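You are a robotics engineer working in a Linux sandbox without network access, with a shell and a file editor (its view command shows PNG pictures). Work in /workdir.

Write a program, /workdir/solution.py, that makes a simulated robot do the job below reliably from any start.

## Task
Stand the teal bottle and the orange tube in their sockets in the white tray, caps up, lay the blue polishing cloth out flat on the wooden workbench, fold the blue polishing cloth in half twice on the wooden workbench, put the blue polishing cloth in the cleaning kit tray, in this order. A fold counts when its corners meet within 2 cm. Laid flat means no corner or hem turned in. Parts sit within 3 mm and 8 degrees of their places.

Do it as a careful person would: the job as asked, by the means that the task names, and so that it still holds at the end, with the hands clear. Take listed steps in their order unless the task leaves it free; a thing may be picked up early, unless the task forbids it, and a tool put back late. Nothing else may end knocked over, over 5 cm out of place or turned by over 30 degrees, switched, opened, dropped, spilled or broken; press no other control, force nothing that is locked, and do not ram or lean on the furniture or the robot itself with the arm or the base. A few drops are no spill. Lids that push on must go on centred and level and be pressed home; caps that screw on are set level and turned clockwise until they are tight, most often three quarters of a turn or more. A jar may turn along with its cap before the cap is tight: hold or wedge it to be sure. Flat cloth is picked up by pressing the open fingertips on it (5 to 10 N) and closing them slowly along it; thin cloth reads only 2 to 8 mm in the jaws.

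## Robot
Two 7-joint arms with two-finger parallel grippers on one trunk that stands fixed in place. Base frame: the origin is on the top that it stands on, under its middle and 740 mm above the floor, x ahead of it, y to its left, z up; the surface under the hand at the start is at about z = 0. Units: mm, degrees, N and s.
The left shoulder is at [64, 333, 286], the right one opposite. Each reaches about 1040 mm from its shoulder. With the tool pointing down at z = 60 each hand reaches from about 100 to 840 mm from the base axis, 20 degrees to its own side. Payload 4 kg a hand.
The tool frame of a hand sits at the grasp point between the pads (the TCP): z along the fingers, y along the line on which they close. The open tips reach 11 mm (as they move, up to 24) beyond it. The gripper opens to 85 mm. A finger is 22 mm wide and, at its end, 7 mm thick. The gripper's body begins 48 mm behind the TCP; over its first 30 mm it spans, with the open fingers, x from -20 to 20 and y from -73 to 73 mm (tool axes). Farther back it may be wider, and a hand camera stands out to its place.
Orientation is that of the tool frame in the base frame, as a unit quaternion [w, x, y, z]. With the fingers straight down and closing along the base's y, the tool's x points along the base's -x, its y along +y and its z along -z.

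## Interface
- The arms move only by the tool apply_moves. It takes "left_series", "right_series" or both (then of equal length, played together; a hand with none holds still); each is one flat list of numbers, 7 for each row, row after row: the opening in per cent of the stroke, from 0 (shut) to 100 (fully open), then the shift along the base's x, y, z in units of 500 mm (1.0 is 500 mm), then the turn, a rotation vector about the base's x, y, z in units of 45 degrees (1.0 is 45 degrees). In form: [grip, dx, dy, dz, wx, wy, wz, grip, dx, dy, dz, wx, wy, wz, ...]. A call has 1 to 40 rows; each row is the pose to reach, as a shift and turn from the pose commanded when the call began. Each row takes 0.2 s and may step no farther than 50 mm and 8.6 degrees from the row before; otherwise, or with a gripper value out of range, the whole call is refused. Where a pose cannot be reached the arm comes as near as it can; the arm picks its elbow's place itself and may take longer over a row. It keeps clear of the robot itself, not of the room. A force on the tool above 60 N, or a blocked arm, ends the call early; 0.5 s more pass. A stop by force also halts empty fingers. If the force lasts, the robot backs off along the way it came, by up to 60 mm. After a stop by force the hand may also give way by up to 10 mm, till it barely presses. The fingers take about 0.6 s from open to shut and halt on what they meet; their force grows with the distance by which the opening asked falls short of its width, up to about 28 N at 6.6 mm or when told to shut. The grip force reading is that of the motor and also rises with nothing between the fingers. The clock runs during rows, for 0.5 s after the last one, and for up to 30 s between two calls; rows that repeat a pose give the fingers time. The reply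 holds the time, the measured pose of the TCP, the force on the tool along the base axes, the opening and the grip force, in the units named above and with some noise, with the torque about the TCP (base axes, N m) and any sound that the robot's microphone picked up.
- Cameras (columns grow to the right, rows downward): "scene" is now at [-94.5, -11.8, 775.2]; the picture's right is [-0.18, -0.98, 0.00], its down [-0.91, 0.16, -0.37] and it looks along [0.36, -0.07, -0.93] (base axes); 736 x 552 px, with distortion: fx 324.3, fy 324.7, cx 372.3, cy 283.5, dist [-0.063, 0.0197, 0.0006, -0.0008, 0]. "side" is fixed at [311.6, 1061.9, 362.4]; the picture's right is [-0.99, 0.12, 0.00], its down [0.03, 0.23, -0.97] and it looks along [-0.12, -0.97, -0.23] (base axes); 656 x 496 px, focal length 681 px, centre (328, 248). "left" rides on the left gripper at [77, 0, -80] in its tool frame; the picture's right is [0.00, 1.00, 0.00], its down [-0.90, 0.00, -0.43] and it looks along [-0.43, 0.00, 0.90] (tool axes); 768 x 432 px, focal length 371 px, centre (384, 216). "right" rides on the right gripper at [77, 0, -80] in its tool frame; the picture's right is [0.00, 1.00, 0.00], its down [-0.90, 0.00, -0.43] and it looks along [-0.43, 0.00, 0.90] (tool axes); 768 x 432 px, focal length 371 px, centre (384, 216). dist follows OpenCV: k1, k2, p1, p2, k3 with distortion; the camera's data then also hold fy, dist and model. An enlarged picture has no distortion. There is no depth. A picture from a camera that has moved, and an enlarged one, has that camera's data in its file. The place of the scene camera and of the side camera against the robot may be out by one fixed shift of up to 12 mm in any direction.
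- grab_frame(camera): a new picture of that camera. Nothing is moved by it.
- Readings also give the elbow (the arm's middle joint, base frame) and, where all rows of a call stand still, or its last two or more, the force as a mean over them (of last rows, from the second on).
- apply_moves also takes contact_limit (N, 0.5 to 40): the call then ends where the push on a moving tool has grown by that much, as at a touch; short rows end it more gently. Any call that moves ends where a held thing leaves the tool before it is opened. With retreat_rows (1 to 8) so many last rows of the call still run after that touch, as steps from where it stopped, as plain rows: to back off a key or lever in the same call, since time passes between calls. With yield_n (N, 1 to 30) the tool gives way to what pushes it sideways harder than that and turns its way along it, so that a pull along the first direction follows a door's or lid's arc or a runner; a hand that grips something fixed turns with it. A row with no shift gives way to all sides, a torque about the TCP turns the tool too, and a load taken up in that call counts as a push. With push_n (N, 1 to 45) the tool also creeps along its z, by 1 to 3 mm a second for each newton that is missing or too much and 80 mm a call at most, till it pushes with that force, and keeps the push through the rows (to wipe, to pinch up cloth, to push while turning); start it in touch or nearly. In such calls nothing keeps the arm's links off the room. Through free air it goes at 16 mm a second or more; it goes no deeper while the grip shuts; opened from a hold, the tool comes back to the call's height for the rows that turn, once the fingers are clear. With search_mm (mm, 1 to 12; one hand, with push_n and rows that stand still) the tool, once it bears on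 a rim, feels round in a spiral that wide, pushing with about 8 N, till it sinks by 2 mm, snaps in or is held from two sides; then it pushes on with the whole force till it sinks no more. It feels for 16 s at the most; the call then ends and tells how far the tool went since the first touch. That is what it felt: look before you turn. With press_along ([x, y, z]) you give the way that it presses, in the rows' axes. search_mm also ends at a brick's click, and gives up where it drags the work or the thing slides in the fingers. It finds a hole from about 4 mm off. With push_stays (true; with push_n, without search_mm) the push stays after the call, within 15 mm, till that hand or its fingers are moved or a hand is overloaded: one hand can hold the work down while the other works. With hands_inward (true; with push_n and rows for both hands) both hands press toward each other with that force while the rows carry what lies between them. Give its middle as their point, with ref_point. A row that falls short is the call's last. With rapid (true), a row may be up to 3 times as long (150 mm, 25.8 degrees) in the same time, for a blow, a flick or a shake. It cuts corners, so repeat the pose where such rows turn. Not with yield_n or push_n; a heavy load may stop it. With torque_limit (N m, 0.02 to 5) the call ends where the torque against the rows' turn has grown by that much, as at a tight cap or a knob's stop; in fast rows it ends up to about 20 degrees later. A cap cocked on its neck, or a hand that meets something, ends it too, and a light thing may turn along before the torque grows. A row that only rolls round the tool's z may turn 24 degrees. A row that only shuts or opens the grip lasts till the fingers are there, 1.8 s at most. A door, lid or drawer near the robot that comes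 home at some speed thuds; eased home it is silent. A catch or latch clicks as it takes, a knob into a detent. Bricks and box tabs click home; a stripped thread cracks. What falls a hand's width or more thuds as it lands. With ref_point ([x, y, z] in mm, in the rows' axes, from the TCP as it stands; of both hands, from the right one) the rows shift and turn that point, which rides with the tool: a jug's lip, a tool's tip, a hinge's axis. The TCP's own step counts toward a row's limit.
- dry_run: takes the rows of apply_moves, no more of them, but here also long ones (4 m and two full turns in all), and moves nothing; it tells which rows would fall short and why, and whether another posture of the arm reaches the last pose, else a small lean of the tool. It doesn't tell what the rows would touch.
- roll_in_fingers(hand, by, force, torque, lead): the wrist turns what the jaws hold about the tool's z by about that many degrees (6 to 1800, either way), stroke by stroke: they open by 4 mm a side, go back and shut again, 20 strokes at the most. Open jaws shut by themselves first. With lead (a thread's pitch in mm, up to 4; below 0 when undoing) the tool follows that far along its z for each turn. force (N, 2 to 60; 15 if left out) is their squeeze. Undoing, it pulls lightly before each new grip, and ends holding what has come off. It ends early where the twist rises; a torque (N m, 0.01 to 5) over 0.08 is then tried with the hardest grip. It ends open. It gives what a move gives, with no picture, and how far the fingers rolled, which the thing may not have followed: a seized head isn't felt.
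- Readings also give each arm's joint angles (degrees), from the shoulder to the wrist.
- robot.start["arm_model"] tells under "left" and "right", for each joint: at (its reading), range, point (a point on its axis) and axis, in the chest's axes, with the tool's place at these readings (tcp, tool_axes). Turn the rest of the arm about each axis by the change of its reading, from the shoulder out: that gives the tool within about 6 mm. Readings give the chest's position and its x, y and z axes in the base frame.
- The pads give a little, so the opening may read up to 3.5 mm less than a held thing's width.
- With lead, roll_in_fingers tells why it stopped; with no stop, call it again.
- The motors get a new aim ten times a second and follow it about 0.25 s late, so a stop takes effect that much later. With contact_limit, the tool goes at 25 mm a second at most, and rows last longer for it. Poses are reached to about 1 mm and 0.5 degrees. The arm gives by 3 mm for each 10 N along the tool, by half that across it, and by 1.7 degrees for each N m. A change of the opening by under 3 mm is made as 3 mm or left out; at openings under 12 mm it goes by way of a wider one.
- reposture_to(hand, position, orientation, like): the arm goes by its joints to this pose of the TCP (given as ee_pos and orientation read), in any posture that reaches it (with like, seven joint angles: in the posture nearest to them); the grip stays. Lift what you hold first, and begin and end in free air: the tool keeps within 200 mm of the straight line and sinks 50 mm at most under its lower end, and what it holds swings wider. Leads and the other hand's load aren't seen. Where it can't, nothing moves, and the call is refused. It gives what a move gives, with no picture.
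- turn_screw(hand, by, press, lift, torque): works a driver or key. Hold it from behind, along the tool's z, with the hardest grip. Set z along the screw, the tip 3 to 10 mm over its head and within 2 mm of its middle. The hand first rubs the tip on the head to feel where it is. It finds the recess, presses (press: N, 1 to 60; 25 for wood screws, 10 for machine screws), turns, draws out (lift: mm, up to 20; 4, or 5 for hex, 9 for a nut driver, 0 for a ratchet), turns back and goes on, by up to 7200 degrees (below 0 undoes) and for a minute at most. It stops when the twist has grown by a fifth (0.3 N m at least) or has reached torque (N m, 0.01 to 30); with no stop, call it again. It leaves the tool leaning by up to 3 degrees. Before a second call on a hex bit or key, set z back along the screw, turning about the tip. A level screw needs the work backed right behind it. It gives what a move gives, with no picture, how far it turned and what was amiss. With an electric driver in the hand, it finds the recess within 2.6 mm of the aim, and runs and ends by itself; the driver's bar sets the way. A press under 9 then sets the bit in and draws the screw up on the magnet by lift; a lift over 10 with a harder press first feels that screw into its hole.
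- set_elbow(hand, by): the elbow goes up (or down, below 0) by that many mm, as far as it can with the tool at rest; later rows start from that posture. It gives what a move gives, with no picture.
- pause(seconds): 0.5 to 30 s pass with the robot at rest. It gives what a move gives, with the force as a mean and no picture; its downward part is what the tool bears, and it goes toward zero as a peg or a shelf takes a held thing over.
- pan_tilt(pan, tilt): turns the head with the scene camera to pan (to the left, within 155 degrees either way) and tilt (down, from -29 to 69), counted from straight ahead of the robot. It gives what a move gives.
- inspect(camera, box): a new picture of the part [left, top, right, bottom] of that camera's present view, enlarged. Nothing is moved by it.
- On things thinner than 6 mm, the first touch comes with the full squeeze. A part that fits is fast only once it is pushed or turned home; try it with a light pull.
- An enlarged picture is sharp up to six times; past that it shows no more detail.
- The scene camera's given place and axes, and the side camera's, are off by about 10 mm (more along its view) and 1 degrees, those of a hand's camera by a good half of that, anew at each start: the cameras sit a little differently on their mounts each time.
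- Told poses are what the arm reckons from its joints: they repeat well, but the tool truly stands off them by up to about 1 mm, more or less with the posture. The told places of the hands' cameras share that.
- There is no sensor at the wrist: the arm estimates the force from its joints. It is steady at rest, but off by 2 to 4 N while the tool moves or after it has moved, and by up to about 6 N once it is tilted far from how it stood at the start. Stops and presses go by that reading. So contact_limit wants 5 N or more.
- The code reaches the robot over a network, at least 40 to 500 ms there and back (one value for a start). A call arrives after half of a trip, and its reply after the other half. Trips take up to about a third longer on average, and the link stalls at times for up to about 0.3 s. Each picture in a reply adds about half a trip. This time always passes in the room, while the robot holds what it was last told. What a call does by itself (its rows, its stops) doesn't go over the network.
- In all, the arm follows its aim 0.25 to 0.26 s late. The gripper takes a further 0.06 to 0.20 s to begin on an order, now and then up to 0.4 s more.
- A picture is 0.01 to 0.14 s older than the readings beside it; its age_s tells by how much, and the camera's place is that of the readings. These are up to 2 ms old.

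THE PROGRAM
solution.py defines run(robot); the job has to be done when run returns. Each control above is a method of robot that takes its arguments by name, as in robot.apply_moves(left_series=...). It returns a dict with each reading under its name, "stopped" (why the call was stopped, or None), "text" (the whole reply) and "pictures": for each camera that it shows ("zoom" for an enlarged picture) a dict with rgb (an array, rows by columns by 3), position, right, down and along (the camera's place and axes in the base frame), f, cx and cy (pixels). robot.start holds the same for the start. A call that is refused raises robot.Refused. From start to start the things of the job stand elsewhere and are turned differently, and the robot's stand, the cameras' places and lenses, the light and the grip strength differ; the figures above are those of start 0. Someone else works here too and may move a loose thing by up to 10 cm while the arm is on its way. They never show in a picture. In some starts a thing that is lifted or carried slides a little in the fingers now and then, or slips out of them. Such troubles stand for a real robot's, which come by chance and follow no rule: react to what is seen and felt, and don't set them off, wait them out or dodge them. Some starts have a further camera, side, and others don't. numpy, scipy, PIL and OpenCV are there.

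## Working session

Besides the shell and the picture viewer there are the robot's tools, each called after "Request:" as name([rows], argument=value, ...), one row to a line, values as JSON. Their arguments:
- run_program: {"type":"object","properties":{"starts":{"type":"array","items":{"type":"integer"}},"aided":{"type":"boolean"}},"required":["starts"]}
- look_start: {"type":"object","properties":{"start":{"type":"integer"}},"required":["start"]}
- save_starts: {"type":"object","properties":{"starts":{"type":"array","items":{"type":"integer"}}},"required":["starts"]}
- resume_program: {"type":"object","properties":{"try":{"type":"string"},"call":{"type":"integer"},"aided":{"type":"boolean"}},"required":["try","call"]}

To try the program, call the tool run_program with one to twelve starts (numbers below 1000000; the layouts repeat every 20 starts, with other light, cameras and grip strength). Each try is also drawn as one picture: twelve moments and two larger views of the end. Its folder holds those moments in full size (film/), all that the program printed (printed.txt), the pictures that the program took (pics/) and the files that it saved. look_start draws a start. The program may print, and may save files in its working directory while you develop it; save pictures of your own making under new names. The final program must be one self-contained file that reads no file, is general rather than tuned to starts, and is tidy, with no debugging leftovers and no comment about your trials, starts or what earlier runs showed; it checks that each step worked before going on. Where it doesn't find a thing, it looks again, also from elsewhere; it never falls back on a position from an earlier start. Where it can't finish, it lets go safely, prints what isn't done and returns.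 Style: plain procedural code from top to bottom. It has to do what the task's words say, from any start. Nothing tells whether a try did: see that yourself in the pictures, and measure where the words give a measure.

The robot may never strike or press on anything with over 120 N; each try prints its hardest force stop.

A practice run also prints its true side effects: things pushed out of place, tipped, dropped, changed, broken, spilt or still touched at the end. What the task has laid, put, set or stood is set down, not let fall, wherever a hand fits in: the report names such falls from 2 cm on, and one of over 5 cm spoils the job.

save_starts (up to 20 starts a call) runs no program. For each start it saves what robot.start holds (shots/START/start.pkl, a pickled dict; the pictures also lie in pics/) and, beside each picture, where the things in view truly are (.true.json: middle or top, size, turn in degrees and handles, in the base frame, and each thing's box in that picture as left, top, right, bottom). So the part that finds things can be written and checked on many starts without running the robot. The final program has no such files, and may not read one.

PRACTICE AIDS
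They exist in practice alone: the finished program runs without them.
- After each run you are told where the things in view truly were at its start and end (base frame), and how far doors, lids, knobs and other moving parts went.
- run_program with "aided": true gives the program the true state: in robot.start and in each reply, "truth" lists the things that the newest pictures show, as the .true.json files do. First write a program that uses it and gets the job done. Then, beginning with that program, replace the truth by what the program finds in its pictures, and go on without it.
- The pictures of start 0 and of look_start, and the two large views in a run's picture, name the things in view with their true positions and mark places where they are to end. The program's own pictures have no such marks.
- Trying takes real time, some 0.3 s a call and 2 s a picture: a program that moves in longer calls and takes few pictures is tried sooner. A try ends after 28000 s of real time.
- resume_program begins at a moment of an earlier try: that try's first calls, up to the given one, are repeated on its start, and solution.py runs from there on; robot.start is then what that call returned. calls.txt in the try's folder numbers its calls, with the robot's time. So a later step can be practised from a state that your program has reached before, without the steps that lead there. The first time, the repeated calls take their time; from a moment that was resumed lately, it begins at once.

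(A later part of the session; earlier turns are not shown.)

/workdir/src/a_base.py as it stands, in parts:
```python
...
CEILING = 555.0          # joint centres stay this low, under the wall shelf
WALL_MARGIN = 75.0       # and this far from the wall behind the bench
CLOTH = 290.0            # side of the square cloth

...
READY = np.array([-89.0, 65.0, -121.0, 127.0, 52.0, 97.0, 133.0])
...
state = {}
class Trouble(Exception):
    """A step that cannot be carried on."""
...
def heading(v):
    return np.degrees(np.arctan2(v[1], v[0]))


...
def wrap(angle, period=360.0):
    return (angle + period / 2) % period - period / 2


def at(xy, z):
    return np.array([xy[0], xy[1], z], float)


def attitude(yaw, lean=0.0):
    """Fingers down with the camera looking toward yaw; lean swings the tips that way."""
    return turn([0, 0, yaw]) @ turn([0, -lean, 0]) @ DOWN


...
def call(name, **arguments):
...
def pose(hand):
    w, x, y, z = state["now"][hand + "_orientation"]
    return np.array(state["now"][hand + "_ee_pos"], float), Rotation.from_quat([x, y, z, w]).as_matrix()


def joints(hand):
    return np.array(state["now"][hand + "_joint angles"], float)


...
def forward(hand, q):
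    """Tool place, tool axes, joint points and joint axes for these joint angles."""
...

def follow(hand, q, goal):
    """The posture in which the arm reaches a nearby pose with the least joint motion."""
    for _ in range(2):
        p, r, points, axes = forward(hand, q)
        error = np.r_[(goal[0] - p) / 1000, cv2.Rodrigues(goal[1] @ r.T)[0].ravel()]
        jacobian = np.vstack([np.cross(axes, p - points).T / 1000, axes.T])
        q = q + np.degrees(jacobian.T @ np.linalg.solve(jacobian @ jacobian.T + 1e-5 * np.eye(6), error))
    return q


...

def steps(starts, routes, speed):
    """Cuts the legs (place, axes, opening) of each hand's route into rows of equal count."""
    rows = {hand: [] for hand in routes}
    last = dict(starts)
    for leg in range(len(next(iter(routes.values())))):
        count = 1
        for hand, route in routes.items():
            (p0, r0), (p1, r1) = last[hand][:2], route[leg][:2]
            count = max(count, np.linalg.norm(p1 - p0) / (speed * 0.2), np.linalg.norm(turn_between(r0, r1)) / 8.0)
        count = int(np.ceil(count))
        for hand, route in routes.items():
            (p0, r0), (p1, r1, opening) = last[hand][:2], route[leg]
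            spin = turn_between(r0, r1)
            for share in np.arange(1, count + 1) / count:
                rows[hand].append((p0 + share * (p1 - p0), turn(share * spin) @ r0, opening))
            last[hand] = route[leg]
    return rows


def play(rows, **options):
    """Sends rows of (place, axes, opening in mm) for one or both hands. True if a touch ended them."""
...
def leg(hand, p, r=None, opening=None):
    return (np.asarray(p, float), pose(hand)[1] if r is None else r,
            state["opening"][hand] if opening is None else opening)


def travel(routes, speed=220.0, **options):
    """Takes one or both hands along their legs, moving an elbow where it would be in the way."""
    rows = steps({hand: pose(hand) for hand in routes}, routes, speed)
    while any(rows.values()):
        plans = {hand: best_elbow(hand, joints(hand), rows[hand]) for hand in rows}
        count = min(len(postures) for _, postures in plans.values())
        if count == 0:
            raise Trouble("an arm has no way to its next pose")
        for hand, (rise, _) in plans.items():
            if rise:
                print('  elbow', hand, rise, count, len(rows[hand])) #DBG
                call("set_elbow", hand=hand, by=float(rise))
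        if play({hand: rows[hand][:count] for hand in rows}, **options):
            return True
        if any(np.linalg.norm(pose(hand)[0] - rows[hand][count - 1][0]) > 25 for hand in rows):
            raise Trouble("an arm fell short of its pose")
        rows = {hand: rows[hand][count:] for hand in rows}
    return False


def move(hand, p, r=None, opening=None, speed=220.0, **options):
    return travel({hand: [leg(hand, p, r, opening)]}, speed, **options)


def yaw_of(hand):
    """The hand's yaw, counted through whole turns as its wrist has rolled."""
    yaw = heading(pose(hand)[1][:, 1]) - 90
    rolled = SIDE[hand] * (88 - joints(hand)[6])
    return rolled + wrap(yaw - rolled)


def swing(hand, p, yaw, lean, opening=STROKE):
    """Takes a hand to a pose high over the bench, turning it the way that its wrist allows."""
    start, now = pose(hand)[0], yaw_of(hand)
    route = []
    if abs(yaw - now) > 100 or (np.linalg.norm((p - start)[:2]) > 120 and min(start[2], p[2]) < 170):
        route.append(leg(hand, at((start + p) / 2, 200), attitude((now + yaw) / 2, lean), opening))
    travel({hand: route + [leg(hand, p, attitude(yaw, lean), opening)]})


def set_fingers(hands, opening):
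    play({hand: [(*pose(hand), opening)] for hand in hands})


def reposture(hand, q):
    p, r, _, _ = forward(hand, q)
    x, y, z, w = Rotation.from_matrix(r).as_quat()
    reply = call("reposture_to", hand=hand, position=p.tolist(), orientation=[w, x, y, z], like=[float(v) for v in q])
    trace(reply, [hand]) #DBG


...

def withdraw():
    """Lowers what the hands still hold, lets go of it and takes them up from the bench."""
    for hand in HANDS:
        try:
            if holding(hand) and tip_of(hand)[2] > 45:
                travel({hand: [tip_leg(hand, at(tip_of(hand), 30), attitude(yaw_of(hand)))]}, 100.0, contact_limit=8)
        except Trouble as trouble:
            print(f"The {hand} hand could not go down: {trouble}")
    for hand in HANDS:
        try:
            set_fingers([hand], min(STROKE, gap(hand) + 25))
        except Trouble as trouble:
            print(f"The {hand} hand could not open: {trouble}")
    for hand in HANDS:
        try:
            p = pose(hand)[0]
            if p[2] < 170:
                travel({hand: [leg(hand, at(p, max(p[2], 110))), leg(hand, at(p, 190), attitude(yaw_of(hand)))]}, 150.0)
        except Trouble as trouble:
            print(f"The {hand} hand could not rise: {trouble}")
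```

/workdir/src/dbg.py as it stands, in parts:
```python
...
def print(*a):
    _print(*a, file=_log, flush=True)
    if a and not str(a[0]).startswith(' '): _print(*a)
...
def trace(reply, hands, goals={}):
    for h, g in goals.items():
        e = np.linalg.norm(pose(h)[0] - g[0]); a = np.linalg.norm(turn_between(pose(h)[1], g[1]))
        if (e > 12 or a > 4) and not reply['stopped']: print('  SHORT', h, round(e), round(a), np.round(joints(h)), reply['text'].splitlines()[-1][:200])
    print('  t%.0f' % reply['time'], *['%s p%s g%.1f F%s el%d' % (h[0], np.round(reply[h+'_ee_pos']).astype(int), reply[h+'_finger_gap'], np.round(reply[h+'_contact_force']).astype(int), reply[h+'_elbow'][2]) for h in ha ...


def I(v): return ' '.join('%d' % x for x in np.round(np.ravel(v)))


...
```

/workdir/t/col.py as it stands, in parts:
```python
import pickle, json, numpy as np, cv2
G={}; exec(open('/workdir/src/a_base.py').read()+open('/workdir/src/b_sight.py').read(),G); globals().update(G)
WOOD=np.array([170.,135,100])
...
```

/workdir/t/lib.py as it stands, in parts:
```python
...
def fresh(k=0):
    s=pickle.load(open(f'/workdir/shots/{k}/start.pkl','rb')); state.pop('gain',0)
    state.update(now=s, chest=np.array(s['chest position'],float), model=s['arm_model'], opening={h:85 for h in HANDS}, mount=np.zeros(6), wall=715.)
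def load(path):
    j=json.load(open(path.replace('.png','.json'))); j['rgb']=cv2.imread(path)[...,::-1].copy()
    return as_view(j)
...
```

```bash
cd /workdir && cat t/fake7.py; cat runs/036_start46/log.txt | cut -c1-170 | head -120
```

```text
import sys,os,glob,json,cv2; sys.path.insert(0,'/workdir/t')
from fake import *
k=int(sys.argv[1]); off=np.array({3:(0,50),17:(-50,-50)}.get(k%20,(0,0)),float); st=G['state']
f=Fake(k,[[[296,162,13],[296,162,13],[296,162,13],[296,162,13]]]*2)
def poly(P):
    P=np.array(P,float); return np.vstack([np.linspace(P[i],P[(i+1)%len(P)],int(np.linalg.norm(P[i]-P[(i+1)%len(P)])),endpoint=False) for i in range(len(P))])
def sq(x0,x1,y0,y1): return poly([[x1,y1],[x0,y1],[x0,y0],[x1,y0]])
def survey():
    st['tray']=dict(middle=off+[340,-385],axis=np.array([0,1.]),length=272,width=212); st['sockets']={'teal':np.r_[off+[299.5,-487],27.5],'orange':np.r_[off+[389.3,-487],27.5]}
    G['view_from'](np.r_[off+[345,-487],0],-115,-5,240)
G['survey_tray']=survey; G['unmoved']=lambda *a:True
def wall(v): st['wall']=738+off[0]
G['see_wall']=wall
crumple=poly(np.array([[431,176],[385,154],[300,170],[290,120],[340,-20],[385,-76],[440,-28],[470,90]])+off)
stage=[0]
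for i,n in enumerate(('spread','fold_once','fold_again','put_away')):
    def wrapd(fn=G[n],i=i,n=n):
        def g(o):
            t=f.t; r=fn(o); stage[0]=i+1; st.update(crease=r[0]-60 if i==1 else st.get('crease',0)); print('==',n,round(f.t-t)); return r
        return g
    G[n]=wrapd()
def see(v,z=2):
    y=G['work_middle'](); x=st.get('crease',350)
    return [crumple,sq(280,570,y-140,y+150),sq(x-5,x+122,y-140,y+150),sq(x-5,x+128,y-145,y),sq(270,410,-425,-285)+off][stage[0]]
G['see_cloth']=see
_be=G['best_elbow']
def be(h,q,poses):
    r=_be(h,q,poses)
    if len(sys.argv)>2 and (r[0] or len(r[1])<len(poses)):
        for g in poses:
            q=G['follow'](h,q,g)
            if G['room'](h,q)<0: print('     binds',h,np.round(q),np.round(G['forward'](h,q)[2][[3,5]]).tolist()); break
    return r
G['best_elbow']=be
if len(sys.argv)>2: G['print']=print
if 'spread2d' in G and os.environ.get('S2'): G['spread2d']=lambda:25
G['run'](f)
print('END',round(f.t),f.worst,'elbows',open('log.txt').read().count('elbow'),'troubles',open('log.txt').read().count('Working'))
V parts
  t4 l p[230 520 200] g85.2 F[ 1 -1  0] el677 r p[ 232 -520  200] g85.2 F[1 2 0] el517 
  t12 l p[230 510 187] g85.2 F[1 0 0] el695 
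  t16 l p[260 479 201] g85.2 F[0 0 2] el468 
  t20 r p[ 230 -511  188] g85.2 F[1 1 0] el693 
  t24 r p[ 260 -479  202] g85.2 F[0 1 0] el466 
  t26 r p[ 328 -421  245] g85.2 F[1 0 1] el521 
  PART teal m [459.0, -197.0, 16.0] -87.0 90
  PART orange [330.0, -205.0, 9.0] 0.0 89
  TRUTH [[296, 162, 13], [351, 89, 1], [385, -76, 1], [431, 176, 1]] open 0.36 top 52.0
  t29 r p[ 367 -389  128] g85.2 F[2 0 1] el446 
  PART teal m [459.0, -197.0, 16.0] -87.0 90
  PART orange [330.0, -205.0, 9.0] 0.0 89
  TRUTH [[296, 162, 13], [351, 89, 1], [385, -76, 1], [431, 176, 1]] open 0.36 top 52.0
  ring 0 [ 301.1 -478.5   30. ] 2.63
  ring 1 [ 387.3 -479.    30. ] 1.92
  t33 r p[ 329 -588  138] g85.2 F[1 0 0] el409 
  PART teal m [459.0, -197.0, 16.0] -87.0 90
  PART orange [330.0, -205.0, 9.0] 0.0 89
  TRUTH [[296, 162, 13], [351, 89, 1], [385, -76, 1], [431, 176, 1]] open 0.36 top 52.0
  ring 0 [ 300.  -485.4   30. ] 2.97
  ring 1 [ 386.6 -486.6   30. ] 1.71
  t38 r p[ 369 -514  112] g85.2 F[ 1 -1  0] el399 
  PART teal m [459.0, -197.0, 16.0] -87.0 90
  PART orange [330.0, -205.0, 9.0] 0.0 89
  TRUTH [[296, 162, 13], [351, 89, 1], [385, -76, 1], [431, 176, 1]] open 0.36 top 52.0
  ring 0 [ 306.3 -483.4   30. ] 2.94
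  ring 1 [ 392.9 -483.6   30. ] 2.9
  elbow right -50 9 9
  t44 r p[ 386 -483  138] g85.2 F[ 2  0 -1] el510 
  PART teal m [459.0, -197.0, 16.0] -87.0 90
  PART orange [330.0, -205.0, 9.0] 0.0 89
  TRUTH [[296, 162, 13], [351, 89, 1], [385, -76, 1], [431, 176, 1]] open 0.36 top 52.0
  ring 0 [ 309.6 -488.    30. ] 2.6
  ring 1 [ 396.  -487.7   30. ] 3.23
  mount [-5.09  1.76 -4.69  0.17 -0.11 -0.04] [[301.0, -487.4, 27.9], [390.7, -487.8, 27.0]] 0.64
  t50 r p[ 348 -225  245] g85.2 F[ 1 -1  1] el494 
  PART teal m [459.0, -197.0, 16.0] -87.0 90
  PART orange [330.0, -205.0, 9.0] 0.0 89
  TRUTH [[296, 162, 13], [351, 89, 1], [385, -76, 1], [431, 176, 1]] open 0.36 top 52.0
  t54 r p[ 330 -238   98] g85.2 F[ 1 -1 -1] el516 
  PART teal m [459.0, -197.0, 16.0] -87.0 90
  PART orange [330.0, -205.0, 9.0] 0.0 89
  TRUTH [[296, 162, 13], [351, 89, 1], [385, -76, 1], [431, 176, 1]] open 0.36 top 52.0
  part {'foot': array([ 330.21685055, -238.52943966]), 'axis': array([0.00087528, 0.99999962]), 'radius': 8.79998779296875, 'length': 51.20001220703125}
  elbow right -50 5 5
  t59 r p[ 331 -192   58] g43.9 F[1 1 2] el522 
  t61 r p[ 330 -192   27] g43.9 F[1 1 2] el501 
  t62 r p[ 330 -192   28] g18.5 F[1 0 2] el502 
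  PART teal m [459.0, -197.0, 16.0] -87.0 90
  PART orange [330.0, -205.0, 9.0] 0.0 89
  TRUTH [[296, 162, 13], [351, 89, 1], [385, -76, 1], [431, 176, 1]] open 0.36 top 52.0
  elbow right -50 3 3
  t66 r p[ 330 -192  138] g18.5 F[1 1 1] el527 
  t69 r p[ 391 -488  190] g18.5 F[ 2 -1 -2] el227 
  elbow right 150 6 6
  t73 r p[ 386 -506   89] g18.5 F[ 4  0 -2] el199 
  PART teal m [459.0, -197.0, 16.0] -87.0 90
  PART orange [390.0, -488.0, 76.0] -14.0 0
  TRUTH [[296, 162, 13], [351, 89, 1], [385, -76, 1], [431, 176, 1]] open 0.36 top 52.0
  elbow right 50 1 1
  t78 r p[ 386 -506   50] g18.5 F[ 2  1 -1] el220 
left [-0.2  0.3 -0.6]
  PART teal m [459.0, -197.0, 16.0] -87.0 90
  PART orange [390.0, -488.0, 38.0] -14.0 0
  TRUTH [[296, 162, 13], [351, 89, 1], [385, -76, 1], [431, 176, 1]] open 0.36 top 52.0
  t80 r p[ 386 -506   51] g36.0 F[ 2  1 -1] el220 
  t83 r p[ 391 -488  210] g85.2 F[1 0 1] el530 
  t86 r p[ 307 -445  245] g85.2 F[1 0 1] el523 
  PART teal m [459.0, -197.0, 16.0] -87.0 90
  PART orange [390.0, -488.0, 36.0] -14.0 0
  TRUTH [[296, 162, 13], [351, 89, 1], [385, -76, 1], [431, 176, 1]] open 0.36 top 52.0
  tray [ 339.7 -385.9] 0.0 269 209
stands orange [0.25 1.  ]
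stood orange 86.3
  elbow right -50 6 6
  t91 r p[ 349 -224  246] g85.2 F[1 1 1] el575 
  PART teal m [459.0, -197.0, 16.0] -87.0 90
  PART orange [390.0, -488.0, 36.0] -14.0 0
  TRUTH [[296, 162, 13], [351, 89, 1], [385, -76, 1], [431, 176, 1]] open 0.36 top 52.0
  elbow right -150 20 24
  t98 r p[ 398 -207  166] g85.2 F[2 0 0] el570 
  t99 r p[ 411 -203  132] g85.2 F[ 1  1 -1] el651 
  elbow right -50 4 4
  t103 r p[ 424 -199   97] g85.2 F[2 0 0] el633 
  PART teal m [459.0, -197.0, 16.0] -87.0 90
  PART orange [390.0, -488.0, 36.0] -14.0 0
  TRUTH [[296, 162, 13], [351, 89, 1], [385, -76, 1], [431, 176, 1]] open 0.36 top 52.0
  part {'foot': array([ 401.51313639, -199.84346071]), 'axis': array([0.99857661, 0.05333632]), 'radius': 16.075209316699517, 'length': 86.95479802043504}
  t106 r p[ 458 -196   72] g58.3 F[1 0 0] el475 
  t108 r p[ 460 -197   27] g58.3 F[1 1 1] el453 
  t110 r p[ 460 -197   27] g31.7 F[1 1 3] el454 
  PART teal m [459.0, -197.0, 16.0] -87.0 90
  PART orange [390.0, -488.0, 36.0] -14.0 0
  TRUTH [[296, 162, 13], [351, 89, 1], [385, -76, 1], [431, 176, 1]] open 0.36 top 52.0
  t113 r p[ 460 -197  137] g31.7 F[ 1 -1  0] el509 
  elbow right -50 11 19
  t118 r p[ 301 -488  190] g31.7 F[ 2  0 -2] el245 
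  elbow right 150 4 8
  t122 r p[ 301 -488  190] g31.7 F[ 2 -1 -2] el226 
  elbow right 100 4 4
  t125 r p[ 299 -498  101] g31.7 F[ 3  1 -2] el229 
  PART teal m [301.0, -486.0, 100.0] -15.0 0
  PART orange [390.0, -488.0, 36.0] -14.0 0
  TRUTH [[296, 162, 13], [351, 89, 1], [385, -76, 1], [431, 176, 1]] open 0.36 top 52.0
  t128 r p[ 298 -498   62] g31.7 F[ 3  1 -2] el207 
left [-0.2  0.2  0.3]
  PART teal m [300.0, -487.0, 62.0] -15.0 0
  PART orange [390.0, -487.0, 36.0] -14.0 0
  TRUTH [[296, 162, 13], [351, 89, 1], [385, -76, 1], [431, 176, 1]] open 0.36 top 52.0
  t130 r p[ 298 -498   62] g50.4 F[ 3  0 -1] el207 
  t134 r p[ 301 -488  210] g85.2 F[ 1  0 -1] el517 
  t137 r p[ 308 -444  246] g85.2 F[1 0 0] el527 
  PART teal m [301.0, -487.0, 58.0] -15.0 0
  PART orange [390.0, -487.0, 36.0] -14.0 0
  TRUTH [[296, 162, 13], [351, 89, 1], [385, -76, 1], [431, 176, 1]] open 0.36 top 52.0
  tray [ 340.5 -385.4] 0.0 268 209
stands teal [0.34 1.  ]
stood teal 136.7
```

```bash
cd /workdir && cp -r src src_036 && python3 - <<'EOF'
import re
s=open('src/a_base.py').read()
a=s.index('def follow(hand, q, goal):'); b=s.index('def steps(starts, routes, speed):')
s=s[:a]+'''def jacobian_of(hand, q):
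    p, r, points, axes = forward(hand, q)
    return p, r, np.vstack([np.cross(axes, p - points).T / 1000, axes.T])


def follow(hand, q, goal, relief=0.8):
    """The posture in which the arm reaches a nearby pose: with the least motion, and easing a sharply bent wrist."""
    for _ in range(2):
        p, r, jacobian = jacobian_of(hand, q)
        error = np.r_[(goal[0] - p) / 1000, cv2.Rodrigues(goal[1] @ r.T)[0].ravel()]
        inverse = jacobian.T @ np.linalg.inv(jacobian @ jacobian.T + 1e-5 * np.eye(6))
        ease = relief * (np.clip(q[5], -WRIST_EASE, WRIST_EASE) - q[5])
        q = q + np.degrees(inverse @ error) + (np.eye(7) - inverse @ jacobian)[:, 5] * ease
    return q


def elbow_height(hand, q):
    return forward(hand, q)[2][3, 2]


def swung(hand, q, rise):
    """The posture after the elbow has gone up by that much with the tool at rest."""
    goal, height = forward(hand, q)[:2], elbow_height(hand, q) + rise
    for _ in range(12):
        free = np.linalg.svd(jacobian_of(hand, q)[2])[2][-1]
        missing, slope = height - elbow_height(hand, q), elbow_height(hand, q + free) - elbow_height(hand, q)
        if abs(missing) < 3 or abs(slope) < 0.2:
            break
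        q = follow(hand, q + free * np.clip(missing / slope, -12, 12), goal, 0.0)
    return q


def room(hand, q, level=CEILING):
    """A posture's margin, in about degrees, to joint stops, shelf, wall and bench; less if the elbow rose from level."""
    limits = np.array(state["model"][hand]["range"])
    points = forward(hand, q)[2]
    ceiling = CEILING - 0.3 * max(0.0, points[3, 2] - level)
    margins = [(q - limits[:, 0]).min() - 3, (limits[:, 1] - q).min() - 3, (points[3, 2] - 180) / 4, -15 - q[2]]
    for x, _, z in points[[3, 5]]:
        margins += [(ceiling - z) / 4, (state["wall"] - WALL_MARGIN - x) / 4]
    return min(margins)


def rooms_along(hand, q, poses, least):
    """The arm's margin at each of these poses, as far as it stays above the least."""
    level, rooms = elbow_height(hand, q), []
    for goal in poses:
        q = follow(hand, q, goal)
        rooms.append(room(hand, q, level))
        if rooms[-1] < least:
            return rooms[:-1]
    return rooms


def best_elbow(hand, q, poses):
    """The elbow shift after which the arm gets farthest along these poses, and how many of them it then reaches."""
    best = (0, 0)
    for slack in (0.0, SLACK):
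        least = min(-slack, room(hand, q) - 0.5)
        for rise in (0, -50, 50, -100, 100, -150, 150):
            posture = swung(hand, q, rise)
            count = len(rooms_along(hand, posture, poses, least)) if room(hand, posture) >= least else 0
            if count == len(poses):
                return rise, count
            if count > best[1]:
                best = (rise, count)
        if best[1]:
            break
    return best


def best_posture(hand, route):
    """The posture for a route's first pose that leaves the arm the most room along the rest, or None."""
    q = READY
    for goal in steps({hand: forward(hand, q)[:2]}, {hand: route[:1]}, 300.0)[hand]:
        q = follow(hand, q, goal, 0.0)
    poses = steps({hand: route[0]}, {hand: route}, 220.0)[hand]
    best = (-SLACK, None)
    for way in (1, -1):
        posture, free = q, way * np.linalg.svd(jacobian_of(hand, q)[2])[2][-1]
        for _ in range(16):
            ahead = np.linalg.svd(jacobian_of(hand, posture)[2])[2][-1]
            free = ahead * np.sign(ahead @ free)
            posture = wrap(follow(hand, posture + 8 * free, route[0], 0.0))
            if room(hand, posture) > best[0] and np.linalg.norm(forward(hand, posture)[0] - route[0][0]) < 2:
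                rooms = rooms_along(hand, posture, poses, best[0])
                if len(rooms) == len(poses):
                    best = (min(room(hand, posture), *rooms), posture)
    return best[1]


'''+s[b:]
a=s.index('def travel(routes'); b=s.index('def set_fingers(')
s=s[:a]+'''def travel(routes, speed=220.0, **options):
    """Takes one or both hands along their legs, moving an elbow where it would be in the way."""
    rows = steps({hand: pose(hand) for hand in routes}, routes, speed)
    while any(rows.values()):
        count = min(len(poses) for poses in rows.values())
        for hand in rows:
            rise, reached = best_elbow(hand, joints(hand), rows[hand])
            if rise:
                print('  elbow', hand, rise, reached, len(rows[hand])) #DBG
                call("set_elbow", hand=hand, by=float(rise))
                least = min(-SLACK, room(hand, joints(hand)) - 0.5)
                reached = len(rooms_along(hand, joints(hand), rows[hand][:reached], least))
            count = min(count, reached)
        if count == 0:
            raise Trouble("an arm has no way to its next pose")
        if play({hand: rows[hand][:count] for hand in rows}, **options):
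            return True
        if any(np.linalg.norm(pose(hand)[0] - rows[hand][count - 1][0]) > 25 for hand in rows):
            raise Trouble("an arm fell short of its pose")
        rows = {hand: rows[hand][count:] for hand in rows}
    return False


def move(hand, p, r=None, opening=None, speed=220.0, **options):
    return travel({hand: [leg(hand, p, r, opening)]}, speed, **options)


def raised(step):
    """The leg at a height that clears everything on the bench."""
    return (at(step[0], max(step[0][2], CLEAR)), *step[1:])


def swing(goals, then={}):
    """Takes hands over the bench to their goals: straight if the arm has room, also for the legs then, else by its joints."""
    routes = {}
    for hand in sorted(goals, reverse=True):
        here, goal = leg(hand, *pose(hand)), goals[hand]
        far = np.linalg.norm((goal[0] - here[0])[:2]) > 180
        route = [raised(here), raised(goal), goal] if far else [goal]
        poses = steps({hand: here}, {hand: route + then.get(hand, [])}, 220.0)[hand]
        if len(rooms_along(hand, joints(hand), poses, 1.0)) < len(poses):
            posture = best_posture(hand, [raised(goal), goal] + then.get(hand, []))
            if posture is None:
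                raise Trouble("an arm has no posture for its next pose")
            if here[0][2] < CLEAR - 20:
                travel({hand: [raised(here)]})
            reposture(hand, posture)
            route = [goal]
        routes[hand] = route
    count = max(len(route) for route in routes.values())
    travel({hand: (route + route[-1:] * count)[:count] for hand, route in routes.items()})


'''+s[b:]
s=s.replace('''CLOTH = 290.0  ''','''CLEAR = 175.0            # a hand this high passes over everything on the bench
WRIST_EASE = 97.5        # bent further, the wrist makes the elbow give way
SLACK = 1.5              # of an arm's margins, so much may be used up in need
CLOTH = 290.0  ''')
s=s.replace('''    trace(reply, [hand]) #DBG''','''    print('  reposture', I(q), 'got', I(joints(hand))) #DBG
    trace(reply, [hand]) #DBG''')
s=s.replace('''def withdraw():''','''def upright(hand):
    """The hand's attitude with the fingers straight down."""
    return attitude(heading(pose(hand)[1][:, 1]) - 90)


def withdraw():''')
s=s.replace('attitude(yaw_of(hand))','upright(hand)')
open('src/a_base.py','w').write(s)
EOF
grep -n "swing(\|yaw_of\|end_posture" src/*.py
```

```text
src/a_base.py:300:def swing(goals, then={}):
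src/b_sight.py:87:    swing("right", p, yaw, lean)
src/c_parts.py:80:        if end_posture("right", route) is not None:
src/d_cloth.py:302:    swing("right", at(corner, 150), yaw, 0, depth + 10)
src/d_cloth.py:321:        swing("right", at(end - 72 * way, 150), heading(way) - 90, 0, 0)
```

View /workdir/start0/pics/000_scene.png

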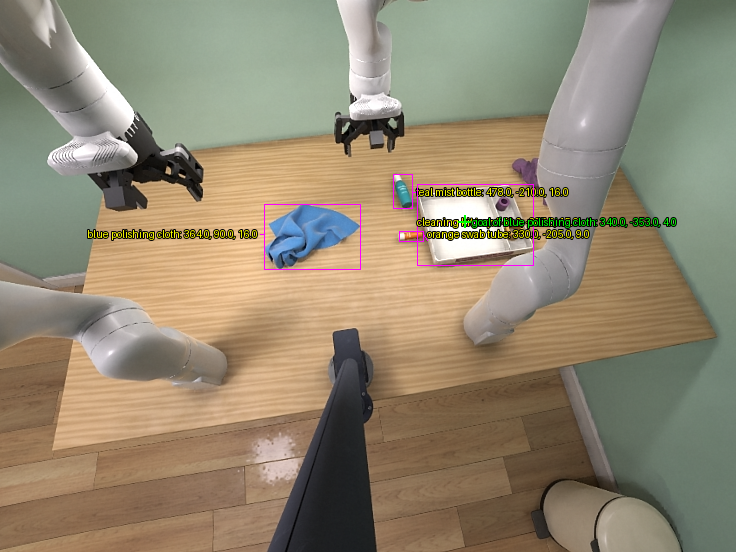

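```bash
cd /workdir && for k in 53 59 50; do echo == $k; grep -v "PART\|TRUTH" runs/036_start$k/log.txt | tail -22 | cut -c1-200; done; python3 - <<'EOF'
import json
print(json.dumps(json.load(open('/workdir/shots/0/pics/000_scene.true.json')))[:2500])
EOF
```

```text
== 53
  t160 r p[ 477 -114   25] g72.1 F[1 2 1] el413 
  t164 r p[ 450 -100   26] g3.7 F[-1  3 10] el407 
held [3.7]
  nipped x -6 0 -3 -7 y -22 0 -8 -21 z 36 1 2 29 = 22 / 41 t164
  t168 r p[319  74 182] g3.7 F[0 0 3] el497 
  t172 r p[443 -47  32] g3.7 F[-2  2  4] el485 
  t173 r p[444 -48  32] g40.8 F[0 1 2] el483 
  t175 r p[442 -47 109] g40.5 F[ 0  1 -1] el502 
  t178 r p[ 421 -161  283] g85.3 F[1 3 2] el427 l p[330 371 180] g85.3 F[ 0 -1  0] el476 
moved x -14 0 2 -13 y -18 0 -15 -19 z 31 1 7 21 = 23 / 37 t178
  elbow right -50 10 10
  t183 r p[370  31 151] g0.0 F[0 2 1] el511 
  t185 r p[370  32  27] g0.0 F[2 2 6] el444 
  t188 r p[343  66 132] g0.0 F[0 2 1] el500 
  t191 r p[ 389 -113  284] g85.3 F[1 0 1] el406 l p[330 370 180] g85.3 F[1 1 2] el477 
dragged x -15 0 -1 -16 y -8 0 -7 -7 z 21 1 1 14 = 17 / 26 t190
  t194 r p[441 -55 149] g72.4 F[-2  2  1] el501 
  t195 r p[426 -34  76] g72.4 F[2 2 1] el460 
  unmoved 0.002
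  t196 r p[427 -34  24] g72.4 F[0 2 2] el430 
  t199 r p[414 -12  27] g3.1 F[-2  3  3] el426 stopped in row 9 (right hand): the held thing left the tool; the commanded pose is now the measured one
TROUBLE stopped in row 9 (right hand): the held thing left the tool; the commanded pose is now the measured one
== 59
  t140 r p[ 411 -180  284] g85.2 F[1 0 0] el394 l p[330 370 180] g85.2 F[ 0 -1  0] el487 
shape [147. 136. 144. 136.] 4 wall 746
quarters x -7 0 1 -2 y -4 0 -7 0 z 16 1 1 5 = 8 / 17 t140
  t143 r p[ 482 -122  150] g72.4 F[0 0 0] el489 
  t144 r p[ 462 -105   75] g72.4 F[1 1 0] el448 
  unmoved 0.000
  t146 r p[ 463 -105   25] g72.4 F[ 0  1 -1] el418 
  t154 r p[442 -82  26] g4.1 F[ 2 -2 11] el412 
held [4.1]
  nipped x -1 0 -4 -2 y -14 0 -5 -6 z 50 2 1 20 = 14 / 50 t153
  t157 r p[318  73 182] g4.1 F[ 1  0 -1] el480 
  t161 r p[446 -52  47] g4.1 F[ 1 -1 -1] el478 
  t162 r p[446 -52  47] g40.0 F[ 1 -1 -1] el478 
  t164 r p[445 -51 110] g40.0 F[ 1 -1  0] el483 
  t167 r p[ 420 -163  284] g85.2 F[2 1 0] el403 l p[330 371 180] g85.2 F[ 0 -1  0] el487 
moved x -9 0 0 -3 y -11 0 -18 -9 z 38 1 1 15 = 18 / 39 t166
  t170 r p[489 -94 149] g72.1 F[ 1  1 -1] el494 
  t171 r p[470 -76  76] g72.1 F[1 0 0] el455 
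  unmoved 0.000
  t172 r p[471 -77  25] g72.1 F[1 0 0] el425 
  t175 r p[456 -57  27] g8.8 F[-1  1  3] el423 stopped in row 9 (right hand): the held thing left the tool; the commanded pose is now the measured one
TROUBLE stopped in row 9 (right hand): the held thing left the tool; the commanded pose is now the measured one
== 50
  t108 r p[461 165  30] g53.2 F[ 0  2 -1] el399 l p[366 162  30] g49.2 F[-2  0  1] el357 
  t116 r p[461 142  26] g2.8 F[0 2 9] el408 l p[369 139  27] g4.4 F[-2  0  9] el354 
held [2.8, 4.4]
nipped x 0 0 -2 -11 y 247 0 -7 246 z 0 1 1 4 = 254 / 254 t116
  t120 l p[368 -88  38] g4.0 F[-1  0 -1] el388 r p[462 -98  27] g2.8 F[-2  2 -2] el242 
  t121 l p[368 -88  38] g24.0 F[-2  1 -1] el389 r p[463 -98  28] g24.0 F[0 2 1] el242 
  t124 l p[368 -61  89] g0.0 F[-2  1  0] el506 r p[462 -60  88] g0.0 F[ 1  2 -2] el502 
  t126 r p[466 -36  28] g0.0 F[0 0 2] el464 l p[372 -37  28] g0.0 F[-2  0  3] el477 
  t128 r p[464 -78  20] g80.4 F[1 2 1] el470 l p[374 -78  19] g80.8 F[-1  1  2] el463 
  t130 r p[466 -98  78] g0.0 F[-1  3 -2] el508 l p[373 -99  78] g0.0 F[-1  1  0] el489 
  t133 r p[ 466 -112   79] g0.0 F[-1  1 -2] el488 
  elbow left -50 8 8
  t137 l p[350 228 150] g85.2 F[ 0 -1  0] el519 r p[ 461 -110  170] g84.8 F[-1  0 -3] el538 
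  t140 r p[ 411 -176  284] g84.8 F[ 0  0 -2] el419 l p[330 370 181] g85.2 F[-1  0 -1] el489 
shape [145. 131. 149. 137.] 5 wall 744
quarters x -4 0 2 -8 y -11 0 -6 -11 z 13 1 1 12 = 13 / 17 t139
  t142 r p[ 480 -127  150] g78.0 F[ 0  2 -1] el522 
  t143 r p[ 459 -106   74] g78.0 F[-1  2 -2] el481 
  unmoved 0.000
  t145 r p[ 459 -107   23] g78.0 F[ 0  2 -1] el455 
  t148 r p[442 -85  26] g9.6 F[-2  0  3] el455 stopped in row 9 (right hand): the held thing left the tool; the commanded pose is now the measured one
TROUBLE stopped in row 9 (right hand): the held thing left the tool; the commanded pose is now the measured one
{"time_s": 0.0, "things": [{"name": "teal mist bottle", "centre": [478.0, -210.0, 16.0], "size": [32.0, 32.0, 108.0], "yaw": -84.0, "tilt": 90, "foot_top_z": [0.0, 32.0], "box": [393, 174, 412, 208]}, {"name": "orange swab tube", "centre": [330.0, -205.0, 9.0], "size": [19.0, 19.0, 64.0], "yaw": 0.0, "tilt": 89, "foot_top_z": [0.0, 19.0], "box": [399, 231, 423, 241]}, {"name": "blue polishing cloth", "centre": [364.0, 90.0, 16.0], "corners": [[288.0, 146.0, 1.0], [385.0, -76.0, 1.0], [459.0, 14.0, 1.0], [431.0, 176.0, 1.0]], "top_z": 52.0, "own_corners": [[296.0, 162.0, 13.0], [351.0, 89.0, 1.0], [385.0, -76.0, 1.0], [431.0, 176.0, 1.0]], "lies_open": 0.36, "box": [264, 204, 360, 269]}, {"name": "wooden workbench", "top": [339.0, -135.0, 0.0], "size": [1580.0, 798.0], "yaw": 90.0}, {"name": "cleaning kit tray", "top": [340.0, -353.0, 4.0], "size": [198.0, 200.0], "yaw": 90.0}, {"name": "cleaning kit tray", "centre": [340.0, -385.0, 15.0], "size": [270.0, 210.0, 30.0], "yaw": -90.0, "tilt": 0, "foot_top_z": [0.0, 30.0], "box": [417, 184, 533, 265]}]}
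```

```bash
cd /workdir && ls runs/036_start24 runs/036_start24/pics | head -30; for d in runs/034_* runs/035_* runs/036_*; do echo $d $(grep "PART orange" $d/log.txt | awk '{print $3,$4,$6}' | uniq | head -3 | tr -d '\n') "|" $(grep "PART teal" $d/log.txt | awk '{print $4,$5,$7}' | uniq | head -3| tr -d '\n') "|" $(grep TRUTH $d/log.txt | awk '{print $2,$3}' | uniq | head -2| tr -d '\n') "|" $(grep "  mount" $d/log.txt | sed 's/.*\[\[/[[/' | tail -1); done; grep -h unmoved runs/03[456]*/log.txt | sort | uniq -c | tail -8
```

```text
runs/036_start24:
calls.txt
film
film.png
log.txt
pics
printed.txt
solution.py

runs/036_start24/pics:
000_left.json
000_left.png
000_right.json
000_right.png
000_scene.json
000_scene.png
000_side.json
000_side.png
010_right.json
010_right.png
012_right.json
012_right.png
015_right.json
015_right.png
017_right.json
017_right.png
022_right.json
022_right.png
025_right.json
025_right.png
runs/034_start20 [330.0, -205.0, 0.0[321.0, -205.0, 0.0 | [478.0, -210.0, -84.0[479.0, -235.0, -94.0 | [[296, 162,[[298, 196, | [[300.8, -487.0, 29.5], [390.6, -487.0, 29.5]] 0.33
runs/034_start21 | | |
runs/034_start22 [330.0, -205.0, 0.0 | [444.0, -187.0, -95.0[441.0, -204.0, -105.0[432.0, -228.0, -118.0 | [[296, 162,[[276, 189, | [[300.8, -487.0, 29.1], [390.9, -487.0, 28.8]] 0.37
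runs/034_start23 | | |
runs/034_start24 | | |
runs/034_start25 [330.0, -205.0, 0.0 | [422.0, -196.0, -93.0[422.0, -199.0, -98.0[416.0, -231.0, 79.0 | [[296, 162,[[275, 191, | [[300.2, -487.8, 28.6], [389.4, -487.8, 28.7]] 0.84
runs/034_start26 | | |
runs/034_start27 | | |
runs/034_start28 [330.0, -205.0, 0.0 | [463.0, -199.0, -87.0[463.0, -206.0, -91.0[460.0, -236.0, -99.0 | [[296, 162,[[274, 190, | [[300.5, -487.4, 28.6], [390.2, -487.2, 28.7]] 0.45
runs/034_start29 [330.0, -205.0, 0.0 | [476.0, -201.0, -79.0[476.0, -205.0, -83.0[476.0, -237.0, -93.0 | [[296, 162,[[291, 191, | [[300.0, -486.1, 28.0], [389.8, -485.6, 27.4]] 0.34
runs/034_start30 [330.0, -205.0, 0.0 | [461.0, -196.0, -100.0[456.0, -226.0, -100.0[455.0, -238.0, 80.0 | [[296, 162,[[278, 182, | [[300.2, -486.4, 28.4], [389.6, -486.2, 28.2]] 0.45
runs/034_start37 | | |
runs/035_* | | |
runs/036_start24 [330.0, -205.0, 0.0[279.0, -136.0, 170.0[278.0, -136.0, 170.0 | [468.0, -188.0, -97.0 | [[296, 162, | [[298.1, -486.9, 28.1], [387.1, -487.0, 28.4]] 0.3
runs/036_start27 [330.0, -205.0, 0.0 | [467.0, -184.0, -71.0[461.0, -213.0, -78.0 | [[296, 162,[[306, 204, | [[300.6, -486.6, 28.4], [390.2, -486.5, 28.7]] 0.39
runs/036_start43 [330.0, -155.0, 0.0 | [437.0, -155.0, -85.0 | [[296, 212, | [[304.5, -436.6, 19.7], [393.6, -435.5, 21.3]] 6.27
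runs/036_start45 [330.0, -205.0, 0.0 | [422.0, -195.0, -93.0[419.0, -227.0, 84.0 | [[296, 162,[[292, 191, | [[299.7, -486.9, 29.2], [389.8, -487.0, 29.0]] 0.42
runs/036_start46 [330.0, -205.0, 0.0[390.0, -488.0, -14.0[390.0, -487.0, -14.0 | [459.0, -197.0, -87.0[301.0, -486.0, -15.0[300.0, -487.0, -15.0 | [[296, 162, | [[301.0, -487.4, 27.9], [390.7, -487.8, 27.0]] 0.64
runs/036_start49 [330.0, -205.0, 0.0 | [476.0, -201.0, -79.0[477.0, -234.0, -91.0 | [[296, 162,[[296, 196, | [[300.0, -486.9, 28.4], [389.5, -486.5, 28.4]] 0.58
runs/036_start50 [330.0, -205.0, 0.0 | [461.0, -196.0, -100.0[456.0, -234.0, 79.0 | [[296, 162,[[297, 205, | [[300.5, -487.0, 28.7], [390.3, -486.9, 29.1]] 0.45
runs/036_start51 [330.0, -205.0, 0.0 | [469.0, -191.0, -111.0 | [[296, 162, | [[298.0, -487.2, 30.8], [393.1, -486.2, -0.9]] 19.58
runs/036_start53 [330.0, -205.0, 0.0 | [472.0, -195.0, -112.0[459.0, -237.0, 70.0 | [[296, 162,[[276, 183, | [[300.5, -487.0, 29.3], [390.2, -487.3, 29.0]] 0.37
runs/036_start57 [280.0, -255.0, 0.0[271.0, -190.0, 0.0[341.0, -537.0, -23.0 | [364.0, -238.0, -89.0[374.0, -235.0, -89.0[382.0, -235.0, -90.0 | [[246, 112, | [[250.3, -537.7, 29.7], [339.5, -538.2, 29.3]] 0.45
runs/036_start59 [330.0, -205.0, 0.0 | [478.0, -190.0, -89.0[476.0, -241.0, -97.0 | [[296, 162,[[290, 197, | [[301.2, -487.3, 28.8], [391.5, -487.4, 29.0]] 0.58
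runs/036_start77 [280.0, -255.0, 0.0 | [364.0, -238.0, -89.0 | [[246, 112,[[291, 182, | [[250.4, -536.5, 28.7], [340.4, -536.7, 29.1]] 0.19
     53   unmoved 0.000
      2   unmoved 0.001
      2   unmoved 0.002grep: runs/035_*/log.txt: No such file or directory
grep: runs/035_*/log.txt: No such file or directory
grep: runs/035_*/log.txt: No such file or directory
grep: runs/035_*/log.txt: No such file or directory
```

```bash
cd /workdir && grep -v "TRUTH\|PART teal\|  ring" runs/036_start24/log.txt | cut -c1-150 | uniq | head -70
```

```text
V parts
  t3 l p[230 519 200] g85.1 F[-1  1 -2] el693 r p[ 229 -521  200] g85.1 F[0 2 2] el706 
  t16 l p[230 510 187] g85.1 F[-2  1  0] el695 
  t20 l p[261 479 201] g85.1 F[-2  1 -1] el467 
  t25 r p[ 230 -511  188] g85.1 F[0 0 1] el695 
  t28 r p[ 261 -479  201] g85.1 F[-2  2  1] el466 
  t30 r p[ 328 -420  245] g85.1 F[0 1 1] el521 
  PART orange [330.0, -205.0, 9.0] 0.0 89
  t33 r p[ 362 -400  128] g85.1 F[-1  1  0] el445 
  PART orange [330.0, -205.0, 9.0] 0.0 89
  t38 r p[ 326 -598  138] g85.1 F[-1  1  2] el406 
  PART orange [330.0, -205.0, 9.0] 0.0 89
  t42 r p[ 364 -526  111] g85.1 F[-2  0  0] el394 
  PART orange [330.0, -205.0, 9.0] 0.0 89
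  elbow right -50 9 9
  t48 r p[ 382 -493  138] g85.1 F[-1  1  0] el531 
  PART orange [330.0, -205.0, 9.0] 0.0 89
  mount [ 1.89  2.08 -3.04  0.01  0.53  0.18] [[298.1, -486.9, 28.1], [387.1, -487.0, 28.4]] 0.3
  t54 r p[ 346 -224  246] g85.1 F[ 0 -1  0] el509 
  PART orange [330.0, -205.0, 9.0] 0.0 89
  t58 r p[ 328 -239   98] g85.1 F[-1  1  0] el538 
  PART orange [330.0, -205.0, 9.0] 0.0 89
  part {'foot': array([ 328.02748116, -239.31254323]), 'axis': array([0.00350891, 0.99999384]), 'radius': 9.0, 'length': 50.399993896484375}
  elbow right -50 6 6
  t62 r p[ 329 -192   58] g44.4 F[-2  0  2] el539 
  t65 r p[ 329 -193   28] g44.4 F[0 0 2] el518 
  t66 r p[ 328 -193   27] g0.0 F[0 0 3] el518 
  t68 r p[ 328 -193   27] g43.6 F[0 0 2] el518 
Standing the orange part: the fingers did not close on the part
  t69 l p[261 479 201] g85.1 F[-3  1 -2] el468 
  t70 r p[ 329 -193   27] g68.9 F[0 0 1] el518 
  elbow right -50 6 6
  t74 r p[ 328 -192  189] g68.9 F[0 1 1] el555 
  t77 r p[ 312 -360  227] g85.1 F[-1  3  0] el428 
  elbow right 100 4 4
  t80 r p[ 304 -445  246] g85.1 F[-2  3 -1] el483 
  PART orange [279.0, -136.0, 9.0] 170.0 89
  tray [ 336.5 -384.1] 0.0 268 208
stands orange [0. 1.]
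  t84 r p[ 414 -523  121] g85.1 F[-2  1  0] el448 
  PART orange [279.0, -136.0, 9.0] 170.0 89
  elbow right -50 9 9
  t89 r p[ 344 -223  244] g85.1 F[-1  0  1] el558 
  PART orange [279.0, -136.0, 9.0] 170.0 89
  elbow right -100 12 13
  t94 r p[ 278 -173  109] g85.1 F[2 0 1] el595 
  elbow right -50 1 1
  t98 r p[ 275 -170  102] g85.1 F[0 0 2] el563 
  PART orange [279.0, -136.0, 9.0] 170.0 89
  part {'foot': array([ 272.45745581, -170.63085135]), 'axis': array([0.16598392, 0.98612846]), 'radius': 9.206348306160313, 'length': 50.437607298476
  elbow right -50 5 5
  t102 r p[ 280 -125   58] g44.4 F[ 0 -1  2] el506 
  t104 r p[ 280 -125   28] g44.4 F[2 1 3] el488 
  t106 r p[ 280 -125   28] g18.7 F[2 1 3] el488 
  PART orange [278.0, -136.0, 9.0] 170.0 89
  elbow right -50 3 3
  t110 r p[ 279 -125  138] g0.0 F[1 0 0] el511 stopped in row 3 (right hand): the held thing left the tool; the commanded pose is now the measured one
Standing the orange part: stopped in row 3 (right hand): the held thing left the tool; the commanded pose is now the measured one
  t111 l p[261 479 201] g85.1 F[-3  0 -2] el468 
  t112 r p[ 279 -125  137] g24.9 F[1 0 0] el511 
  t114 r p[ 279 -126  191] g24.9 F[-1  1  0] el544 
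  t116 r p[ 293 -297  219] g85.1 F[0 2 1] el393 
  elbow right 150 5 6
  t120 r p[ 303 -419  241] g85.1 F[0 2 1] el430 
  elbow right 50 1 1
  t123 r p[ 305 -444  245] g85.1 F[-1  3  0] el488 
  PART orange [309.0, -103.0, 9.0] 7.0 89
  tray [ 337.1 -384.1] 0.0 267 208
stands orange [0. 1.]
  t127 r p[ 414 -524  121] g85.1 F[-2  3  1] el450 
```

```bash
cd /workdir && cat > t/k2.py <<'EOF'
exec(open('/workdir/t/lib.py').read())
fresh(0); state['wall']=738.
t=time.time()
def rm(route,hand='right'):
    q=best_posture(hand,route)
    if q is None: return '  --'
    return '%4.0f'%min(rooms_along(hand,q,steps({hand:route[0]},{hand:route},220.)[hand],-9))
for sock,h in (((299.5,-487),58),((389.3,-487),44),((249.5,-537),58),((339,-537),44),((299.5,-437),58),((389.3,-437),44)):
    print('socket',sock)
    for lean in (15,20,28,35):
        print('  lean',lean,*[rm([(at(sock,CLEAR),attitude(yaw,lean-90),0),(at(sock,h),attitude(yaw,lean-90),0)]) for yaw in (-165,-150,-135,-120,-105,-90,-75,-60,-45)])
print(time.time()-t)
for xy in ((260,-200),(330,-205),(400,-200),(470,-200),(540,-200),(330,-110),(470,-110),(340,-350)):
    print('part',xy)
    for lean in (0,20,28):
        print('  lean',lean,*[rm([(at(xy,CLEAR),attitude(yaw,lean),0),(at(xy,27),attitude(yaw,lean),0),(at(xy,CLEAR),attitude(yaw,lean),0)]) for yaw in range(-270,90,30)])
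EOF
python3 t/k2.py
```

```text
socket (299.5, -487)
  lean 15   --   10   22   33   34   22   11    3   --
  lean 20   --    9   21   31   35   24   14    6    1
  lean 28   --    8   19   29   35   28   19   12    7
  lean 35   --    6   17   26   35   29   21   15   11
socket (389.3, -487)
  lean 15   --   12   25   34   34   21    7   --   --
  lean 20   --   11   24   33   35   24   10   -1   --
  lean 28   --   10   23   33   34   28   15    5   --
  lean 35   --   10   22   33   35   30   20   11    4
socket (249.5, -537)
  lean 15    9   21   31   34   23   12    4   --   --
  lean 20    8   20   30   34   25   15    7    2   -0
  lean 28    7   18   28   37   29   19   13    8    5
  lean 35    5   15   25   34   29   23   16   11    8
socket (339, -537)
  lean 15    6   20   32   33   27   13    1   --   --
  lean 20    6   19   31   33   29   16    4   --   --
  lean 28    5   17   29   33   32   20   10    2   --
  lean 35    4   16   27   36   33   24   15    8    4
socket (299.5, -437)
  lean 15   --    1   13   23   33   30   20   11    4
  lean 20   --    0   12   22   32   33   22   14    7
  lean 28   --   -1   10   20   29   35   25   18   12
  lean 35   --   --    8   17   26   34   27   20   15
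socket (389.3, -437)
  lean 15   --    3   16   29   33   30   16    4   --
  lean 20   --    2   16   28   35   32   19    7   --
  lean 28   --    2   14   26   35   35   23   12    4
  lean 35   --    1   13   25   34   34   26   17   10
6.095008611679077
part (260, -200)
  lean 0   -1   --   -1   -1   -1   -1   -1   -1   -1   -1   -1   -1
  lean 20   --    1   10   15   17   15   10    3   --   --   --   --
  lean 28   --    4   15   22   18   12    6    6   --   --   --   --
part (330, -205)
  lean 0    7    5    9    9    9    9    9    9    9    9    9    9
  lean 20   -1   14   22   20   16   12    7    6    1   --   --   --
  lean 28    0   17   27   19   14    7    2   -0   -1   --   --   --
part (400, -200)
  lean 0   --   17   17   17   17   17   17   17   17   17   17   17
  lean 20    5   22   22   19   15    9    7    8   11    3    2    7
  lean 28   13   27   25   17   11    5    2    2    5   --   --    3
part (470, -200)
  lean 0    4   18   18   17   17   18   17   18   17   18   17   11
  lean 20   15   22   22   16   13   10    9   11   16   15   14   14
  lean 28   22   27   17   12    8    5    4    5   12    8    7   11
part (540, -200)
  lean 0   14   18   18   18   18   18   18   18   18   18   17   -0
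  lean 20   22   17    8    4    8   10   11   14   18   22   22    4
  lean 28   27   13   -1   --   -1    7    7   10   16   20   20    3
part (330, -110)
  lean 0   13    0   17   17   17   17   17   17   17   17   17   17
  lean 20    8   18   22   22   17   12    8    7    8    5   -1    1
  lean 28    5   19   27   22   15    9    3    1    2    0   --   --
part (470, -110)
  lean 0   -0   18   18   18   18   18   18   18   18   18   18   16
  lean 20    7   22   22   18   13   11    9   11   15   21   20   22
  lean 28   13   27   17   12   10    7    5    6   11   17   13   18
part (340, -350)
  lean 0    1    6    6    6    6    6    6    6    6    6    6    6
  lean 20   11   19   22   18   12    8    6   --   --   --   --    1
  lean 28   14   24   21   16    9    2   -0   --   --   --   --   --
```

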